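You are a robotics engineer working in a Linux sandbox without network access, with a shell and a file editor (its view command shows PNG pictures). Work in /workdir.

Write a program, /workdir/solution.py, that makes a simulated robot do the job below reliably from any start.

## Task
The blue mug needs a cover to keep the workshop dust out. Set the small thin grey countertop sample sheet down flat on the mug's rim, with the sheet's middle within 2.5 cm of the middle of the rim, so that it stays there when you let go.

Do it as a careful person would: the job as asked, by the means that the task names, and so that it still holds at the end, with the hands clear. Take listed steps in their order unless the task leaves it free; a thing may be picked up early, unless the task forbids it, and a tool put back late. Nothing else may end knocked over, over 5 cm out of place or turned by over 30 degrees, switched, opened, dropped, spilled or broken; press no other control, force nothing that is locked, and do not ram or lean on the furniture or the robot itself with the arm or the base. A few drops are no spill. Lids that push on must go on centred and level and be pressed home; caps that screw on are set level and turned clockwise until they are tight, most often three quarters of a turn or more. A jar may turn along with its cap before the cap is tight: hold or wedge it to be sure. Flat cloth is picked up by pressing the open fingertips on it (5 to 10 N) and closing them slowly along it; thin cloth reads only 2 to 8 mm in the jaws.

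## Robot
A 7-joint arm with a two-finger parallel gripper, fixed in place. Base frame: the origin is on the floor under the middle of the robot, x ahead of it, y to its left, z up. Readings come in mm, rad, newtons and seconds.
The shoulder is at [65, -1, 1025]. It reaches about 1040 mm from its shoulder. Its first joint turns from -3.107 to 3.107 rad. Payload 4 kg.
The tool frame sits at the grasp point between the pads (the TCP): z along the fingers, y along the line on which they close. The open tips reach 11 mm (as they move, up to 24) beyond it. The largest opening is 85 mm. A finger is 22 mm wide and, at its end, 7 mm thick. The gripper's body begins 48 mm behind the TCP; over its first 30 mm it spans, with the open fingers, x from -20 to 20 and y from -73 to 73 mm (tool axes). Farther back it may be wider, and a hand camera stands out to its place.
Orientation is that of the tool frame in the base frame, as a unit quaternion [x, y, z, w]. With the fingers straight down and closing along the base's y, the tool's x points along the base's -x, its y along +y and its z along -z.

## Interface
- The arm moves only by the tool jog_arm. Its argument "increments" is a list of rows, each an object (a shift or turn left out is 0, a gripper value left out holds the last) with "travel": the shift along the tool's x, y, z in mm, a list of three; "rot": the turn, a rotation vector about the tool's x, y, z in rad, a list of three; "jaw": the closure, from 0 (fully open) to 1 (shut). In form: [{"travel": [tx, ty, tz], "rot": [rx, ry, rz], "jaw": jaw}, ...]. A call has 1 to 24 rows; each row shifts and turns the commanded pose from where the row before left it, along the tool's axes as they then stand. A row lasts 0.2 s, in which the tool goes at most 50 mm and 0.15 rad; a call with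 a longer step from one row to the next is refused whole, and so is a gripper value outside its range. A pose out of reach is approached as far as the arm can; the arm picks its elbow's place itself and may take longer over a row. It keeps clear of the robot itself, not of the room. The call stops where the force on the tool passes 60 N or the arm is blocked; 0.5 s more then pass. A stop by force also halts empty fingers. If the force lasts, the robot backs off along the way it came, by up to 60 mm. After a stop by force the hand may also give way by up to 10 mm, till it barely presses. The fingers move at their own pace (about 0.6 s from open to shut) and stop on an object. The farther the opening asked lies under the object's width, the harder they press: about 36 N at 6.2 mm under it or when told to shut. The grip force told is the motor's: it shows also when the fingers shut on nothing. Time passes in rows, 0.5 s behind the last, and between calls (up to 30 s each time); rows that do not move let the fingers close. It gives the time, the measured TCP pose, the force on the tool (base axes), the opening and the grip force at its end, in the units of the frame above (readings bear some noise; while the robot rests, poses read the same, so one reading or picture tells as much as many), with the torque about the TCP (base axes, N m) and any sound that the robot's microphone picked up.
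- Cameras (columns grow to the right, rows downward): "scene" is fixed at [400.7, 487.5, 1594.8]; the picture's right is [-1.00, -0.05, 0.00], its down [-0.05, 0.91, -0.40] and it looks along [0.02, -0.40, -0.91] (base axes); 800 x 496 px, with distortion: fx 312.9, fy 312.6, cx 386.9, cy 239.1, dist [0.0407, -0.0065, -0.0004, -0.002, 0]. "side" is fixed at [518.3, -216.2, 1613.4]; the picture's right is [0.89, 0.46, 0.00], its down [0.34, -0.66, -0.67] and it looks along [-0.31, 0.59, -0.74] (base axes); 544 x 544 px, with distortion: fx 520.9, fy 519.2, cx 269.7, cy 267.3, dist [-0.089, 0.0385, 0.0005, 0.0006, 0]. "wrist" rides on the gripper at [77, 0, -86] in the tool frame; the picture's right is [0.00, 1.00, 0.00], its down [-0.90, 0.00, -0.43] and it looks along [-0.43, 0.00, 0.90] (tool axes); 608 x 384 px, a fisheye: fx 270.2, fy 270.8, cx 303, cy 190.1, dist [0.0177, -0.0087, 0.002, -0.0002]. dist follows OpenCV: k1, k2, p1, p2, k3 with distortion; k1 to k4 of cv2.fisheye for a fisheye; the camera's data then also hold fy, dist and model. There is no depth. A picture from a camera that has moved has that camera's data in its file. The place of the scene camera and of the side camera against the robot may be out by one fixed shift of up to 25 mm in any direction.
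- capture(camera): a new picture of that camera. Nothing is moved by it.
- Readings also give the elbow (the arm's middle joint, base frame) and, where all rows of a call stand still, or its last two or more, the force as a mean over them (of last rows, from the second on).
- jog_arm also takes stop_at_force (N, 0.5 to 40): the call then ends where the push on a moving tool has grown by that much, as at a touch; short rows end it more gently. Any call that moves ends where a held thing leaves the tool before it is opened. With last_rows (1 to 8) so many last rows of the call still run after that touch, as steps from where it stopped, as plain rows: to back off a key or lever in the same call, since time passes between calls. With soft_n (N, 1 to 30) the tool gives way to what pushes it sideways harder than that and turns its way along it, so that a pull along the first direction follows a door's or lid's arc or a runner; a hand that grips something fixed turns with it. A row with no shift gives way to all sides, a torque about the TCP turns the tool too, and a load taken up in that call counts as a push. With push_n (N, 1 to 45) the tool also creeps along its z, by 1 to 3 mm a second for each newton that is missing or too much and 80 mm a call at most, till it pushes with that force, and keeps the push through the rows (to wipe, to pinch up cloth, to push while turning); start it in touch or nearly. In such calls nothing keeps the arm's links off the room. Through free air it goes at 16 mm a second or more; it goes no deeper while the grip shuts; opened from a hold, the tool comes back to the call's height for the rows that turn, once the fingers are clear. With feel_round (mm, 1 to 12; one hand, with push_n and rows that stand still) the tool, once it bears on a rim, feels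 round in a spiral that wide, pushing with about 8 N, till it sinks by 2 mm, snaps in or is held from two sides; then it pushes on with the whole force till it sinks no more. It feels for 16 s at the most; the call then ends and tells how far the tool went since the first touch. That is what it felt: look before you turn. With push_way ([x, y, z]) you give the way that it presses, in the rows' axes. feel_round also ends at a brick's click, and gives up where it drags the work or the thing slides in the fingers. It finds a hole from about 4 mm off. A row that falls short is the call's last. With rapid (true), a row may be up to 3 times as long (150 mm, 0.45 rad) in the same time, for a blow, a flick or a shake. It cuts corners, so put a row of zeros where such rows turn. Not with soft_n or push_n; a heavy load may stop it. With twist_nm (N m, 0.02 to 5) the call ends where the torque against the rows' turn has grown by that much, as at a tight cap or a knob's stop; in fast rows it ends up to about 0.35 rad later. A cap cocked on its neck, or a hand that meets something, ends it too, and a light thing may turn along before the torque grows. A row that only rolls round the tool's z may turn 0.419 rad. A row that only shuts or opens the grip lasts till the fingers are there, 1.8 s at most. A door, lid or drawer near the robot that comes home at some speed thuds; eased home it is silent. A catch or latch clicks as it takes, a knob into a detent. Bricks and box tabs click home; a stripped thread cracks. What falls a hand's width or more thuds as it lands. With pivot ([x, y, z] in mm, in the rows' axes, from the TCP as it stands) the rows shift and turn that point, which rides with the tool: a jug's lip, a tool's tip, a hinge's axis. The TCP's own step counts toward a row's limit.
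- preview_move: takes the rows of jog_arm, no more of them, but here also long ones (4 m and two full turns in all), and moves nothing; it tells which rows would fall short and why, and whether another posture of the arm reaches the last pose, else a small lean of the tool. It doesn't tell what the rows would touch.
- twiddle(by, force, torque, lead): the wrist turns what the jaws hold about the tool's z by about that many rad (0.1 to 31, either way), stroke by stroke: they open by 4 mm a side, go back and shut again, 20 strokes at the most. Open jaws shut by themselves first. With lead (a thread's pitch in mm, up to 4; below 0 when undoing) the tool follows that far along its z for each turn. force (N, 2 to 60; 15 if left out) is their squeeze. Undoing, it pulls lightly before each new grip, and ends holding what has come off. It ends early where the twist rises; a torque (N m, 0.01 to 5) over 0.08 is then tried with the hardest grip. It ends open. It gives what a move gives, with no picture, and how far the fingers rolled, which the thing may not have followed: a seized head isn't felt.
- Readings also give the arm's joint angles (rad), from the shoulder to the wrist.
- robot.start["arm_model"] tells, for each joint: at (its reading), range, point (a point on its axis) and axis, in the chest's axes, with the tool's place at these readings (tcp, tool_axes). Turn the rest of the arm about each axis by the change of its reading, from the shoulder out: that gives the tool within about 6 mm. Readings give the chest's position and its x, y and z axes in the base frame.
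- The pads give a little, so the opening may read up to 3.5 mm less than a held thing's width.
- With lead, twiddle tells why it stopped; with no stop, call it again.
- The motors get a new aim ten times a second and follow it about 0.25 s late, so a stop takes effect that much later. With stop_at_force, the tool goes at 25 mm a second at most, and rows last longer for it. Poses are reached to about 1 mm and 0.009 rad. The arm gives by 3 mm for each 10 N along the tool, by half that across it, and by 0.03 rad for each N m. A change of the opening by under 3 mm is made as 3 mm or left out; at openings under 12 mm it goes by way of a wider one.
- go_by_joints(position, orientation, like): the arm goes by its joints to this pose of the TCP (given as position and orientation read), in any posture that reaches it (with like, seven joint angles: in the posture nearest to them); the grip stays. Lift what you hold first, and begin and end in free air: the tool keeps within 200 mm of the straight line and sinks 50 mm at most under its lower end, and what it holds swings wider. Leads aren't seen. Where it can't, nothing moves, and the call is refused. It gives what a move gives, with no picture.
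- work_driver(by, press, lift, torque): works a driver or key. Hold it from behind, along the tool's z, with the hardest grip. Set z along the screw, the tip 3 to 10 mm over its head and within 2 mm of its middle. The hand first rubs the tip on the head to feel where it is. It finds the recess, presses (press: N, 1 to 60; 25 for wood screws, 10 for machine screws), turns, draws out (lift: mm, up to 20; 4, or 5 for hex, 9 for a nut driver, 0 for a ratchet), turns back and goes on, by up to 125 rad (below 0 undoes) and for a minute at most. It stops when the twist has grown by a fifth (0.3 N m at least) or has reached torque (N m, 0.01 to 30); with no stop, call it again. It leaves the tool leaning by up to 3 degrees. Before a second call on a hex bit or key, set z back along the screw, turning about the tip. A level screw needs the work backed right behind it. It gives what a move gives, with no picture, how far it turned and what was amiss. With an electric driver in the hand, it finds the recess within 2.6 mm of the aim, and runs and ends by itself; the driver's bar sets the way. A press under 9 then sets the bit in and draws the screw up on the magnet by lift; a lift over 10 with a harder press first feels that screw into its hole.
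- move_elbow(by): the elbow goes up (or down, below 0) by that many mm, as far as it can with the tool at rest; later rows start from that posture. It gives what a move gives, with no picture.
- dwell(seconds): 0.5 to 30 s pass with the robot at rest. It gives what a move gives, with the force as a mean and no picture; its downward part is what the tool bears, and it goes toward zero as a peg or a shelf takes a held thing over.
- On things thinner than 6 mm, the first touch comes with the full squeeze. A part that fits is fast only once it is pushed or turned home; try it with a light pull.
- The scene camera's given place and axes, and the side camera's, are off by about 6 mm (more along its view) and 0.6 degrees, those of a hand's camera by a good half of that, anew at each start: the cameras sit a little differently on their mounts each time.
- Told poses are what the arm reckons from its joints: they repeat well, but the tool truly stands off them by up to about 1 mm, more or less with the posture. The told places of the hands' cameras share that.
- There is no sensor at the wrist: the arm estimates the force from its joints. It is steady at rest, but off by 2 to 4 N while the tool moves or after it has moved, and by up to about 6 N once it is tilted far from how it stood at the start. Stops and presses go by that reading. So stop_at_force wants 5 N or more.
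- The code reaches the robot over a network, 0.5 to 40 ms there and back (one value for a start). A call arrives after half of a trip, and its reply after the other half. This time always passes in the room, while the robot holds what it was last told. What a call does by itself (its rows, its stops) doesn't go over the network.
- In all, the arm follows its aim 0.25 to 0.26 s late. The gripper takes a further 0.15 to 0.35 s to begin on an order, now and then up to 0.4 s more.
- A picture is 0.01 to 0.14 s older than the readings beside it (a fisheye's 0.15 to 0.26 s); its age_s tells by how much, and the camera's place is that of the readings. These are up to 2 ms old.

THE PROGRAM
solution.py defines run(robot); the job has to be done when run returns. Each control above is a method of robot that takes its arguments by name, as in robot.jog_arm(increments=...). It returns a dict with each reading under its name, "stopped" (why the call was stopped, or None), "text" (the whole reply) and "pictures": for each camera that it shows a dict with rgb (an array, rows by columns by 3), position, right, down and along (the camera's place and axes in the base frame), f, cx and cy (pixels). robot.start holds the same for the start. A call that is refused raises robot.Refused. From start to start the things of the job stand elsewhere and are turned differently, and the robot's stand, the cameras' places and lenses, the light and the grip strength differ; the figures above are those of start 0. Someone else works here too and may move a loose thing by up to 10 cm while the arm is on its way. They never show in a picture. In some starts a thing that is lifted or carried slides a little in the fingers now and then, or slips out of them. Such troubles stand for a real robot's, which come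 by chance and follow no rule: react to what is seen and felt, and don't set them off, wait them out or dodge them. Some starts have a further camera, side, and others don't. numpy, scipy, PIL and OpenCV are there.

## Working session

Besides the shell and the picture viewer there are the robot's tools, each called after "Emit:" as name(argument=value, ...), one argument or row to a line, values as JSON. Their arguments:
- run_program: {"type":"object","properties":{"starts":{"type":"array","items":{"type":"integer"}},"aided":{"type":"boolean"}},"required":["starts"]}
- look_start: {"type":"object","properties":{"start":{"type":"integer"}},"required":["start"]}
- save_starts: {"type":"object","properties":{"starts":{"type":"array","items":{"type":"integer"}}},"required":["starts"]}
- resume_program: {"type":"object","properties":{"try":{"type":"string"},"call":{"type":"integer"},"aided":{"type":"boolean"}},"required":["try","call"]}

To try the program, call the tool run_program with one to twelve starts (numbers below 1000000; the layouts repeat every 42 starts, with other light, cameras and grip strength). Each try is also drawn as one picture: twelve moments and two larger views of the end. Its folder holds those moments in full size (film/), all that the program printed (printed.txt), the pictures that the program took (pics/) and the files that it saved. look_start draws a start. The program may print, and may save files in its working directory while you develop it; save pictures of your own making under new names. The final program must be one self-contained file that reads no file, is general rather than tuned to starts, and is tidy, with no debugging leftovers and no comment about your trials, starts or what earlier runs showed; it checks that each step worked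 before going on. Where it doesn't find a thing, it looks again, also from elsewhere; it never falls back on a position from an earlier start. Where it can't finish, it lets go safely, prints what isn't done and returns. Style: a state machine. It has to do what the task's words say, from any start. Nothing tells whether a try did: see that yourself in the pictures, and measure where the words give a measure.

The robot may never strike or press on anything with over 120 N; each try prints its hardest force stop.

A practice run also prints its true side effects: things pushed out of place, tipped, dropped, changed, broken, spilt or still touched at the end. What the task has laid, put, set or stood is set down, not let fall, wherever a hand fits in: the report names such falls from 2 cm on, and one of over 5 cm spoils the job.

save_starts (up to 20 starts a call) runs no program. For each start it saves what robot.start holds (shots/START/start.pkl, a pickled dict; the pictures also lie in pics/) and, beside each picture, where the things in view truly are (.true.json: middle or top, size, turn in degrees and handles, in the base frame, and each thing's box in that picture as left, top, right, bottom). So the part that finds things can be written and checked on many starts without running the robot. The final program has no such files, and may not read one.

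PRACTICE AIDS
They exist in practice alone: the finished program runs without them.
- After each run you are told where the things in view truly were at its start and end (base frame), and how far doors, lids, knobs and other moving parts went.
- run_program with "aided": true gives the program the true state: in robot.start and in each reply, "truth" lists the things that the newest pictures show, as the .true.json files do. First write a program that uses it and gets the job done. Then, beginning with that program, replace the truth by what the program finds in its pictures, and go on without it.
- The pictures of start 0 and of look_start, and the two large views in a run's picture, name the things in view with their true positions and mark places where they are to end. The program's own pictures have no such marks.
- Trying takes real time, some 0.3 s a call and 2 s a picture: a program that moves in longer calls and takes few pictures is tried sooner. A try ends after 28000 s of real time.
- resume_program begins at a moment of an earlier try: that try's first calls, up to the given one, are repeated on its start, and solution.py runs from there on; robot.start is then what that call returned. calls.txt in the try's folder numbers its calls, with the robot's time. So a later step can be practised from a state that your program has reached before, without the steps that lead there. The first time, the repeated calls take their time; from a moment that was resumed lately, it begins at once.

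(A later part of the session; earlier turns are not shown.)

View /workdir/tmp/m.png

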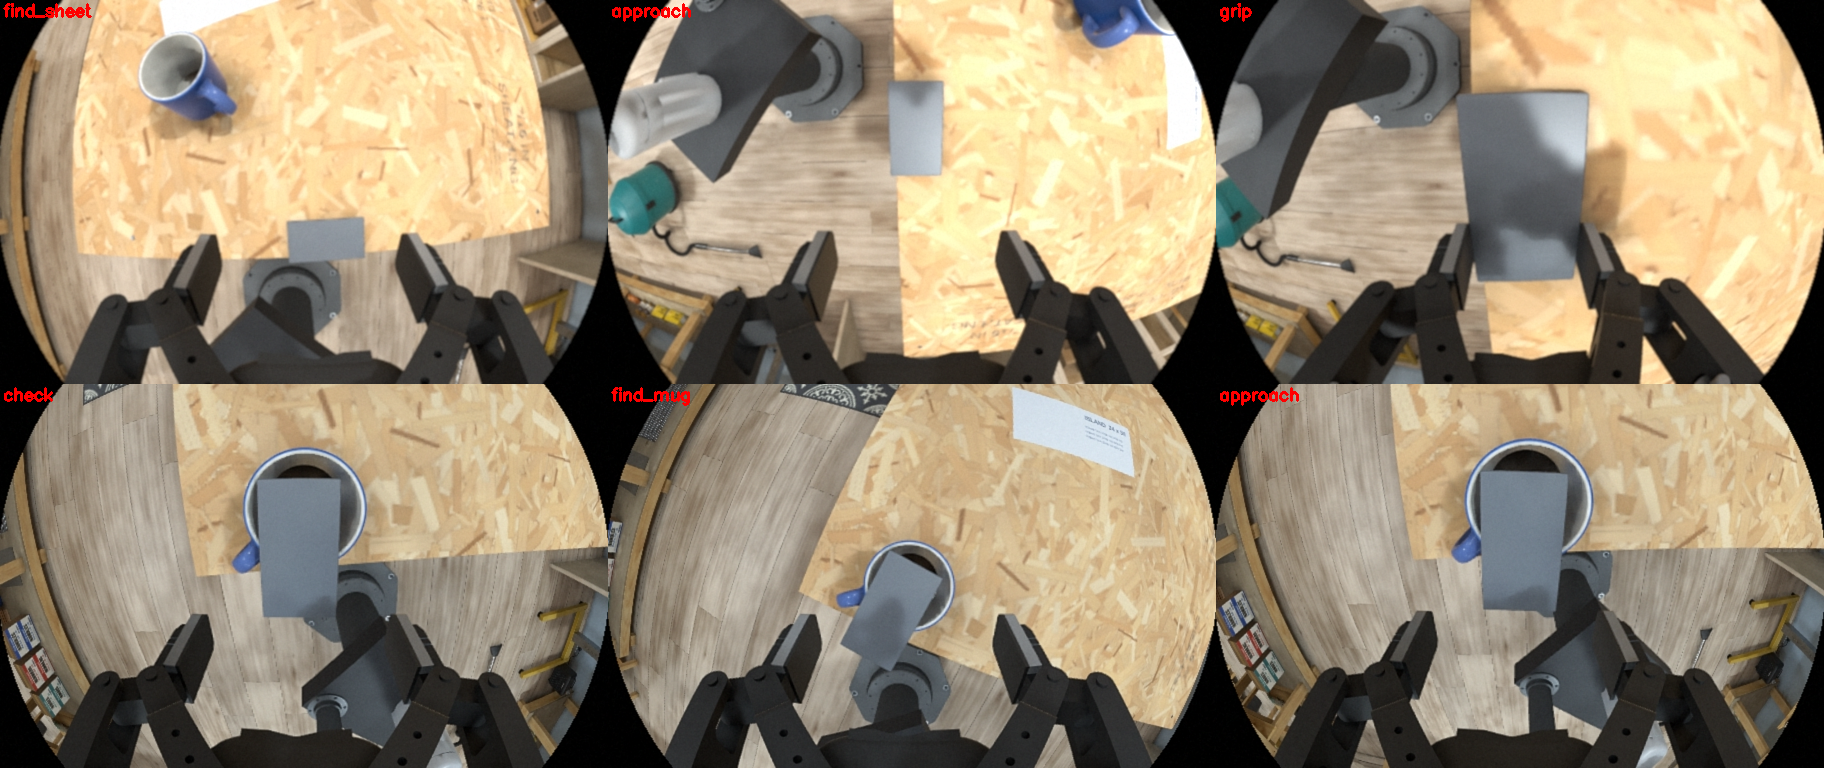

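```bash
cd /workdir; wc -l main.py; sed -n 1,520p main.py
```

```text
1011 main.py
"""Cover the blue mug with the grey countertop sample.

The hand camera finds the worktop, the mug's rim and the sheet. The sheet is pinched lightly by its long
edges, carried just above the rim's level, lowered until it bears on the rim, and let go. Each step is
checked by sight or touch, and a failed check leads back to the step that mends it.
Lengths are in mm, angles in rad, forces in N, places in the robot's base frame.
"""
import copy
import itertools
from collections import Counter
from contextlib import suppress
from dataclasses import dataclass, replace
from enum import Enum, auto
from functools import lru_cache

import cv2
import numpy as np
from scipy.spatial.transform import Rotation

SHEET_LENGTH, SHEET_WIDTH, SHEET_THICKNESS = 95.0, 52.0, 4.0
MUG_RADIUS, MUG_HEIGHT, HANDLE_REACH = 39.0, 95.0, 77.0

OPEN_WIDE, OPEN_PINCH, OPEN_RELEASE = 78.0, SHEET_WIDTH - 5, SHEET_WIDTH + 12
OVERVIEW_HEIGHT, TRAVEL_HEIGHT = 215.0, 170.0    # of the TCP over the worktop
CARRY_GAP = 16.0                 # between the rim and the carried sheet
CAMERA_PITCH = np.radians(25)    # the hand's pitch at which its camera looks straight down
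TOUCH_FORCE, GUARD_FORCE = 5.0, 9.0
WELL_PLACED = 17.0               # the sheet's middle from the rim's, as measured
SHEET_MATCH, COVER_MATCH, HOLD_MATCH = 0.28, 0.3, 0.17    # least scores at which the sheet counts as seen
OPEN_MATCH, RIM_MATCH, ARC_MATCH = 0.73, 0.56, 0.33       # and the rim: all of it, a good part, short arcs
MOST_VISITS = 16                 # to any one state

UP = np.array([0.0, 0.0, 1.0])
ALL_ROUND, HALF_ROUND = np.radians(np.arange(0, 360, 5)), np.radians(np.arange(0, 180, 6))


# ------------------------------------------------------------------------------------------ geometry

def wrap(angle):
    return (angle + np.pi) % (2 * np.pi) - np.pi


def heading(angle):
    return np.stack([np.cos(angle), np.sin(angle)], axis=-1)


def at_height(place, z):
    xy = np.asarray(place, float)[..., :2]
    return np.concatenate([xy, np.broadcast_to(z, xy.shape[:-1])[..., None]], axis=-1)


def apart(a, b):
    """Distance as seen from above."""
    return np.linalg.norm(a[..., :2] - b[..., :2], axis=-1)


def turn(rotation_vector):
    return Rotation.from_rotvec(rotation_vector).as_matrix()


def turn_of(matrix):
    return Rotation.from_matrix(matrix).as_rotvec()


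def hand_axes(yaw, pitch=0.0):
    """The tool frame with its x along the yaw and its fingers down, pitched toward that x."""
    return turn(yaw * UP) @ np.diag([1.0, -1.0, -1.0]) @ turn([0.0, pitch, 0.0])


def yaw_of(axes):
    return np.arctan2(axes[0, 1], -axes[1, 1])


def box_points(xs, ys, zs, spacing=np.inf):
    """Points that fill a box, its corners at least."""
    ticks = [np.linspace(a, b, 2 + int(abs(b - a) / spacing)) for a, b in (xs, ys, zs)]
    return np.stack(np.meshgrid(*ticks), axis=-1).reshape(-1, 3)


def level_grid(centre, reach, step):
    """A square of points on the level plane through centre: columns along x, rows along y."""
    ticks = np.arange(-round(reach / step), round(reach / step) + 1) * step
    return centre + at_height(np.dstack(np.meshgrid(ticks, ticks)), 0.0)


def tip_reach(opening):
    """How far the fingertips stand out beyond the TCP; they swing on an arc as they close."""
    return np.sqrt(57.15 ** 2 - (opening / 2 - 4.9) ** 2) - 32.04


def tip_drop(opening, pitch):
    """How far the lowest corner of the fingertips lies under the TCP."""
    return tip_reach(opening) * np.cos(pitch) + 11 * abs(np.sin(pitch))


def gripper_boxes(opening):
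    """The palm, the fingers and their links in the tool frame."""
    half, tip = opening / 2, tip_reach(opening)
    return [((-25, 25), (-40, 40), (-90, -48))] + [box for side in (-1, 1) for box in (
        ((-11, 11), (side * half, side * (half + 8)), (tip - 38, tip)),
        ((-19, 19), (side * half * 0.6, side * (half * 0.3 + 62)), (-90, tip - 36)))]


@lru_cache
def hand_points(opening):
    """Points all over the fingers, the gripper's body and the camera, in the tool frame."""
    body = [((-60, 45), (-45, 45), (-150, -86)), ((45, 102), (-30, 30), (-130, -84))]
    return np.concatenate([box_points(*box, 14) for box in gripper_boxes(opening) + body])


@dataclass
class Sheet:
    centre: np.ndarray
    yaw: float
    score: float = 0.0

    def points(self, margin=0.0):
        half = np.array([SHEET_LENGTH / 2 + margin, SHEET_WIDTH / 2 + margin, SHEET_THICKNESS / 2])
        return self.centre + box_points(*zip(-half, half), 12) @ turn(self.yaw * UP).T

    def differs_from(self, other, shift):
        return apart(self.centre, other.centre) > shift or abs(wrap(2 * (self.yaw - other.yaw))) > 0.2


@dataclass
class Mug:
    rim: np.ndarray        # the middle of the rim
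    handles: np.ndarray    # the directions in which the handle may point

    def body_points(self):
        circle = self.rim[:2] + MUG_RADIUS * heading(np.linspace(0, 2 * np.pi, 24))
        return np.concatenate([at_height(circle, self.rim[2] - drop) for drop in (0.0, MUG_HEIGHT)])

    def clearance(self, points):
        """The gap, seen from above, between the mug and those points that are low enough to meet it."""
        low = points[points[:, 2] < self.rim[2] + 12]
        handle = np.concatenate([self.rim[:2] + reach * heading(self.handles) for reach in (50, 60, HANDLE_REACH - 7)])
        return min(apart(low, self.rim).min(initial=np.inf) - MUG_RADIUS,
                   apart(low[:, None], handle).min(initial=np.inf) - 8)


@dataclass
class Grip:
    """A way to pinch the sheet: the hand's yaw and pitch, and how far the sheet's middle lies ahead."""
    yaw: float
    pitch: float
    ahead: float

    def pose(self, middle, gap=0.0, opening=SHEET_WIDTH):
        """The hand's pose with the fingertips that gap over the underside of a sheet with this middle."""
        z = middle[2] - SHEET_THICKNESS / 2 + tip_drop(opening, self.pitch) + gap
        slant = tip_reach(opening) * np.sin(self.pitch) - 11 * np.sign(self.pitch) * np.cos(self.pitch)
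        return at_height(middle[:2] - (self.ahead + slant) * heading(self.yaw), z), hand_axes(self.yaw, self.pitch)

    def spot(self, sheet):
        """The place between the fingertips, seen from above."""
        return sheet.centre[:2] - self.ahead * heading(self.yaw)

    def along(self, sheet):
        return replace(self, yaw=self.yaw + wrap(2 * (sheet.yaw - self.yaw)) / 2)


@dataclass
class Hold:
    """How the sheet sits in the fingers. With arrays for its fields, it stands for many such ways at once."""
    middle: np.ndarray    # in the tool frame
    pitch: float          # the hand's pitch at which the sheet is level

    def place(self, points, hand):
        """Where points of the sheet, given from its middle, are with the hand as it stands."""
        in_tool = self.middle[..., None, :] + points @ turn(np.multiply.outer(self.pitch, [0.0, 1.0, 0.0]))
        return hand.position + in_tool @ hand.axes.T

    def pose(self, middle, yaw, gap):
        """The hand's pose with the sheet level, that gap higher than it would lie with this middle."""
        position, axes = Grip(yaw, self.pitch, 0.0).pose(middle, gap)
        return at_height(middle - axes @ self.middle, position[2]), axes

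    def nearby(self):
        """The holds that differ from this one by a small shift."""
        shifts = box_points((-3, 3), (-8, 8), (-8, 8), 0.7)
        return Hold(self.middle + shifts, np.full(len(shifts), self.pitch))

    def slid(self, ahead):
        """The holds that this one may slide into, as the side that overhangs the pinch droops."""
        droop, slide, sink = box_points((0, 40), (-6, 6), (0, 3), 0.65).T
        pitch = self.pitch + np.sign(ahead) * np.radians(droop)
        pinch = self.middle - ahead * turn([0.0, self.pitch, 0.0])[0]
        lengthwise = turn(np.outer(pitch, [0.0, 1.0, 0.0]))[:, 0]
        return Hold(pinch + (ahead + slide)[:, None] * lengthwise + np.outer(sink, [0.0, 0.0, 1.0]), pitch)


# -------------------------------------------------------------------------------------------- vision

def ramp(values, zero, one):
    return np.clip((values - zero) / (one - zero), 0, 1)


def tint_of(rgb):
    """High for the wooden worktop, lower for grey and white things, lowest for blue ones."""
    return np.log((rgb[..., 0] + rgb[..., 1] + 16) / (2 * rgb[..., 2] + 16))


def shifted(image, dx, dy):
    """The image as read dx columns and dy rows farther on."""
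    return cv2.warpAffine(image, np.float32([[1, 0, -dx], [0, 1, -dy]]), image.shape[::-1])


def peak(scores):
    return np.unravel_index(np.argmax(scores), scores.shape)


def best_of(matches):
    return max(matches, key=lambda match: match.score)


class View:
    """A picture with its camera, read at points of the base frame."""

    def __init__(self, picture):
        self.camera = picture
        self.origin = np.array(picture["position"], float)
        self.axes = np.array([picture["right"], picture["down"], picture["along"]], float)
        self.rgb = cv2.GaussianBlur(np.asarray(picture["rgb"], np.float32), (0, 0), 0.7)
        rows, columns = np.indices(self.rgb.shape[:2])
        self.usable = np.ones(rows.shape, np.uint8)
        if picture["model"] == "fisheye":
            self.usable[np.hypot(columns - picture["cx"], rows - picture["cy"]) > 0.48 * rows.shape[1]] = 0
        self.wood_tint = self.white_level = None

    def project(self, points):
        camera, k = self.camera, self.camera["dist"]
        x, y, z = np.moveaxis((points - self.origin) @ self.axes.T, -1, 0)
        radius = np.hypot(x, y) + 1e-9
        if camera["model"] == "fisheye":
            angle = np.minimum(np.arctan2(radius, z), 1.5)
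            scale = angle * np.polyval([k[3], k[2], k[1], k[0], 1], angle ** 2) / radius
            u, v = x * scale, y * scale
        else:
            x, y = np.array([x, y]) / np.maximum(z, radius / 1.7)
            r2 = x * x + y * y
            scale = np.polyval([k[4], k[1], k[0], 1], r2)
            u = x * scale + 2 * k[2] * x * y + k[3] * (r2 + 2 * x * x)
            v = y * scale + 2 * k[3] * x * y + k[2] * (r2 + 2 * y * y)
        return np.stack([camera["cx"] + camera["f"] * u, camera["cy"] + camera["fy"] * v], axis=-1)

    def ray_from(self, point):
        """The step from a point toward the camera that rises by 1 mm."""
        return (self.origin - point) / (self.origin - point)[2]

    def without(self, points, margin=4):
        """The same view with a convex body, and a margin in pixels around it, left out of account."""
        hull = cv2.convexHull(np.round(self.project(points)).astype(np.int32))
        view = copy.copy(self)
        view.usable = cv2.polylines(cv2.fillConvexPoly(self.usable.copy(), hull, 0), [hull], True, 0, 2 * margin + 1)
        return view

    def sample(self, points):
        """The colours at a 2-D array of points, and which of them can be used."""
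        pixels = self.project(points).astype(np.float32)
        return (cv2.remap(self.rgb, pixels, None, cv2.INTER_LINEAR),
                cv2.remap(self.usable, pixels, None, cv2.INTER_NEAREST).astype(np.float32))

    def learn_worktop(self, centre, least_tint=-np.inf):
        """Takes the worktop's colour around a point of it as the reference for this picture."""
        rgb, usable = self.sample(level_grid(centre, 250, 6))
        colours = rgb[usable > 0] if usable.sum() > 200 else self.rgb[self.usable > 0]
        tints = tint_of(colours)
        warm = np.percentile(tints, 90)
        self.wood_tint = max(warm - 0.05, least_tint)
        self.white_level = min(1.12 * np.median(colours[tints >= warm - 0.1, 1]), 240)
        return self

    def classes(self, points):
        """How colourless, how bright, how blue and how usable the picture is at a 2-D array of points."""
        rgb, usable = self.sample(points)
        tint = tint_of(rgb) - self.wood_tint
        blue = ramp(tint, -0.56, -0.72)
        return ramp(tint, -0.11, -0.27) * (1 - blue), ramp(rgb[..., 1] - self.white_level, -10, 10), blue, usable


def blue_spot(view, centre, reach):
    """Roughly where something blue stands amid wood, within reach of centre and at its height."""
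    step = 6
    grid = level_grid(centre, reach, step)
    rgb, usable = view.sample(grid)
    tint = tint_of(rgb) - np.median(tint_of(view.rgb))
    blue = cv2.GaussianBlur(ramp(tint, -0.4, -0.6) * usable, (0, 0), 25 / step)
    wood = cv2.GaussianBlur(ramp(tint, 0.0, 0.15) * usable, (0, 0), 60 / step)
    scores = np.sqrt(blue) * wood ** 3 * (apart(grid, centre) < reach)
    return [grid[peak(scores)]] if scores.max() > 0.005 else []


def worktop_height(first, second, lowest, highest):
    """The height at which two views from different places show the same grain, or None."""
    def agreement(z):
        grid = level_grid(at_height((first.origin + second.origin) / 2, z), 150, 2)
        (a, usable_a), (b, usable_b) = first.sample(grid), second.sample(grid)
        a, b = (cv2.GaussianBlur(rgb[..., 2], (0, 0), 1) - cv2.GaussianBlur(rgb[..., 2], (0, 0), 4) for rgb in (a, b))
        both = cv2.erode(usable_a * usable_b, np.ones((9, 9))) > 0
        return np.mean(np.sign(a[both] * b[both])) if both.sum() > 2000 else 0.0

    height = max(np.arange(lowest, highest, 4.0), key=agreement)
    height = max(height + np.arange(-3, 3.1, 0.5), key=agreement)
    return height if agreement(height) > 0.2 else None


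def match_sheet(view, centre, reach, step, yaws):
    """The level rectangle of the sheet's size that is grey inside and best set off on all four sides."""
    grid = level_grid(centre, reach + 65, step)
    colourless, bright, _, usable = view.classes(grid)
    layers = np.dstack([colourless * (1 - bright) * usable, usable])
    middle, in_reach, band = (len(grid) - 1) / 2, apart(grid, centre) <= reach, max(2 * step, 4.0)

    def mean_grey(image, length, width):
        box = cv2.blur(image, tuple(2 * int(size / step / 2) + 1 for size in (length, width)))
        return (box[..., 0] + 0.02) / (box[..., 1] + 0.04)

    def best_at(yaw):
        turned = cv2.warpAffine(layers, cv2.getRotationMatrix2D((middle, middle), np.degrees(yaw), 1), grid.shape[:2])
        sides = ((mean_grey(turned, band, SHEET_WIDTH - 8), SHEET_LENGTH / 2, np.array([1, 0])),
                 (mean_grey(turned, SHEET_LENGTH - 8, band), SHEET_WIDTH / 2, np.array([0, 1])))
        contrasts = [shifted(strip, *out * (half - band / 2)) - shifted(strip, *out * (half + band / 2))
                     for strip, half, way in sides for out in (way / step, -way / step)]
        scores = mean_grey(turned, SHEET_LENGTH - 6, SHEET_WIDTH - 6) ** 2 * in_reach
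        scores *= 0.6 * np.mean(contrasts, axis=0) + 0.4 * np.min(contrasts, axis=0)
        return Sheet(centre + turn(yaw * UP) @ (grid[peak(scores)] - centre), yaw, float(scores.max()))

    return best_of(map(best_at, yaws))


def fit_sheet(view, centre, reach, yaws):
    """The best match for a level sheet within reach of centre, at about its height and near one of the yaws."""
    sheet = match_sheet(view, centre, reach, 3.0, yaws)
    for yaw_step in np.radians([2.0, 0.7]):
        sheet = match_sheet(view, sheet.centre, 8, 0.8, sheet.yaw + yaw_step * np.arange(-2, 3))
        ray = view.ray_from(sheet.centre)
        sheet = best_of(match_sheet(view, sheet.centre + ray * (z - sheet.centre[2]), 5, 0.8, [sheet.yaw])
                        for z in centre[2] + np.arange(-16, 17, 2))
    return sheet


def outline_scores(view, place):
    """How well the sheet's outline runs along the edges of something grey, for each way in which place puts it."""
    outline = at_height([(x, side) for x in np.linspace(-0.9, 0.9, 12) for side in (-1, 1)]
                        + [(end, y) for y in np.linspace(-0.8, 0.8, 6) for end in (-1, 1)], 0.0)
    inner, outer = (place(outline * [SHEET_LENGTH / 2, SHEET_WIDTH / 2, 0] + out * np.trunc(outline))
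                    for out in (-0.8, 0.8))
    (inside, usable_inside), (outside, usable_outside) = view.sample(inner), view.sample(outer)
    contrast, usable = np.sum(np.log((inside + 20) / (outside + 20)) ** 2, axis=-1), usable_inside * usable_outside
    return np.sum(usable * view.classes(inner)[0] * contrast / (contrast + 0.1), axis=1) / (usable.sum(axis=1) + 2)


def fit_outline(view, rough, z):
    """The rough match, moved to where its outline shows best at about height z, and scored by both tests."""
    shifts = box_points((-4, 4), (-4, 4), z - rough.centre[2] + np.array([-10, 10]), 1.0)
    middles = rough.centre + shifts @ np.array([[1.0, 0.0, 0.0], [0.0, 1.0, 0.0], view.ray_from(rough.centre)])

    def best_at(yaw):
        scores = outline_scores(view, lambda points: middles[:, None] + points @ turn(yaw * UP).T)
        return Sheet(middles[np.argmax(scores)], yaw, (rough.score + scores.max()) / 2)

    return best_of(map(best_at, rough.yaw + np.radians(np.arange(-3, 4))))


def find_sheet(view, centre, reach):
    """The sheet on the worktop within reach of centre, or None."""
    sheet = fit_sheet(view, centre, reach, HALF_ROUND)
    return sheet if sheet.score >= SHEET_MATCH else None


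def find_cover(view, centre, reach=60.0):
    """The sheet on the mug near centre, or None. Much is grey behind it, so its outline counts too."""
    rough = (fit_sheet(view, centre, reach, yaws) for yaws in np.split(HALF_ROUND, 3))
    sheet = best_of(fit_outline(view, match, centre[2]) for match in rough)
    return sheet if sheet.score >= COVER_MATCH and find_rim(view, centre, reach, least=OPEN_MATCH) is None else None


def find_hold(view, hand, holds):
    """That one of many holds in which the view shows the sheet's outline best, or None."""
    scores = outline_scores(view, lambda points: holds.place(points, hand))
    best = np.argmax(scores)
    return Hold(holds.middle[best], holds.pitch[best]) if scores[best] >= HOLD_MATCH else None


def match_rim(view, centre, reach, step, with_blue):
    """The middle of the level circle of the rim's size along which edges run best, and how well they do."""
    grid = level_grid(centre, reach + 85, step)
    colourless, _, blue, usable = view.classes(grid)
    usable = cv2.erode(usable, np.ones((3, 3)))
    gy, gx = np.gradient(cv2.GaussianBlur(np.log(view.sample(grid)[0] + 20), (0, 0), 0.6 / step), step, axis=(0, 1))
    upright, slanted, strength = (cv2.GaussianBlur(term.sum(axis=-1), (0, 0), 1 / step)
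                                  for term in (gx * gx - gy * gy, 2 * gx * gy, gx * gx + gy * gy))
    weight = usable * (colourless + blue) / (strength + 0.002)
    x, y, _ = np.moveaxis(level_grid(np.zeros(3), MUG_RADIUS + 4, step), -1, 0)
    ring = np.exp(-0.5 * ((np.hypot(x, y) - MUG_RADIUS + 2) / 1.3) ** 2)
    ring, angle = ring / ring.sum(), 2 * np.arctan2(y, x)
    along_ring = (cv2.filter2D(np.float32(upright * weight), -1, ring * np.cos(angle))
                  + cv2.filter2D(np.float32(slanted * weight), -1, ring * np.sin(angle)))
    seen = cv2.filter2D(usable, -1, ring)
    scores = along_ring / (seen + 0.08) * (apart(grid, centre) <= reach)
    if with_blue:
        side = 2 * int(HANDLE_REACH / step) + 1
        scores *= ramp(cv2.blur(blue * usable, (side, side)) * (side * step) ** 2, 0, 40) * ramp(seen, 0.3, 0.5)
    return grid[peak(scores)], scores.max()


def find_rim(view, centre, reach, covered=False, least=RIM_MATCH):
    """The middle of the rim within reach of centre, or None. A covered rim shows only arcs, and little blue."""
    rough, _ = match_rim(view, centre, reach, 1.5, not covered)
    middle, score = match_rim(view, rough, 5, 0.6, not covered)
    return middle if score >= least else None


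def handle_directions(view, rim):
    """The directions from the mug's axis in which the view shows the handle, or else does not rule it out."""
    arch = np.array([(52, 20), (61, 22), (68, 29), (71, 40)])    # its middle line: out from the axis, under the rim
    points = at_height(rim[:2] + arch[:, :1] * heading(ALL_ROUND)[:, None], rim[2] - arch[:, 1])
    colourless, _, blue, usable = view.without(Mug(rim, ALL_ROUND).body_points(), 1).classes(points)
    possible = ALL_ROUND[np.mean((1 - colourless - blue) * usable, axis=1) < 0.3]
    shown = ALL_ROUND[np.mean(blue * usable, axis=1) > 0.7]
    return possible[np.abs(wrap(possible[:, None] - shown)).min(axis=1) < 0.27] if len(shown) else possible


def is_bare(view, points):
    """Whether the view shows nothing but worktop at these points."""
    colourless, _, blue, usable = view.classes(points[None])
    return usable.mean() > 0.4 and np.sum((colourless + blue) * usable) < 0.1 * usable.sum()


# ----------------------------------------------------------------------------------------------- arm

class Slipped(Exception):
    """The sheet has left the fingers."""


class Askew(Exception):
    """The fingers hold something, but the sheet is not seen in them in a way that could be levelled."""


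class Blocked(Exception):
    """The hand did not get where it was sent."""


class ArmModel:
    """The arm's kinematics, to tell beforehand which poses it reaches with its elbow up."""

    def __init__(self, start):
        model, chest, origin = start["arm_model"], np.array(start["chest axes"]), np.array(start["chest position"])
        self.readings, self.limits = np.array(model["at"]), np.array(model["range"])
        self.points, self.ways = np.array(model["point"]) @ chest + origin, np.array(model["axis"]) @ chest
        self.tcp, self.tool = np.array(model["tcp"]) @ chest + origin, (np.array(model["tool_axes"]) @ chest).T
        self.base = self.points[0]

    def azimuth(self, place):
        return np.arctan2(place[1] - self.base[1], place[0] - self.base[0])

    def forward(self, joints):
        """The tool's position and axes, and a point and the direction of each joint's axis."""
        axes, shift, points, ways = np.eye(3), np.zeros(3), [], []
        for point, way, step in zip(self.points, self.ways, turn(self.ways * (joints - self.readings)[:, None])):
            points.append(axes @ point + shift)
            ways.append(axes @ way)
            axes, shift = axes @ step, shift + axes @ (point - step @ point)
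        return axes @ self.tcp + shift, axes @ self.tool, np.array(points), np.array(ways)

    def solve(self, position, axes):
        """Joint angles for a pose, well inside their ranges and short of a stretched elbow, or None."""
        azimuth, free = self.azimuth(position), [0, 1, 3, 4, 5, 6]
        joints = np.array([azimuth, 0.5, 0.0, 1.2, 0.0, 1.44, wrap(yaw_of(axes) - azimuth)])
        for _ in range(20):
            tcp, tool, points, ways = self.forward(joints)
            error = np.concatenate([position - tcp, 300 * turn_of(axes @ tool.T)])
            if np.linalg.norm(error) < 0.5:
                joints[6] = wrap(joints[6])
                inside = np.all((joints > self.limits[:, 0] + 0.1) & (joints < self.limits[:, 1] - 0.1))
                return joints if inside and joints[3] > 0.35 and abs(joints[6]) < 2.8 else None
            jacobian = np.hstack([np.cross(ways, tcp - points), 300 * ways])[free]
            step = np.linalg.solve(jacobian @ jacobian.T + 25 * np.eye(6), jacobian @ error)
            joints[free] += step * 0.4 / max(np.abs(step).max(), 0.4)
            joints[3] = max(joints[3], 0.1)
        return None

    def reaches(self, position, axes):
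        return self.solve(position, axes) is not None

    def leaned(self, position, axes):
        """The axes with the fingers leaned outward just enough to reach the position, or None."""
        sideways = at_height(heading(self.azimuth(position) - np.pi / 2), 0.0)
        options = (turn(lean * sideways) @ axes for lean in np.radians(np.arange(0, 41, 5)))
        return next((option for option in options if self.reaches(position, option)), None)


class Arm:
    """Checked moves. They raise Blocked where the hand falls short and Slipped where it loses the sheet."""

    def __init__(self, robot):
        self.robot, self.model, self.holding = robot, ArmModel(robot.start), False
        self.note(robot.start)

    def note(self, readings):
        self.position = np.array(readings["position"], float)
        self.axes = Rotation.from_quat(readings["orientation"]).as_matrix()
        self.joints, self.opening = np.array(readings["joint angles"]), readings["width"]
        if self.holding and not self.pinches_sheet():
            self.holding = False
            raise Slipped
        return not readings.get("stopped")

    def pinches_sheet(self):
        return abs(self.opening - SHEET_WIDTH) < 3

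    def jog(self, rows, **options):
        """Runs the rows and tells whether they ran without a stop."""
        return all(self.note(self.robot.jog_arm(increments=rows[first:first + 24], **options))
                   for first in range(0, len(rows), 24))

    def glide(self, position, axes, step, **options):
        """Jogs in a straight line, turning the way round that keeps the last joint within its range."""
        spin = wrap(yaw_of(axes) - yaw_of(self.axes))
```

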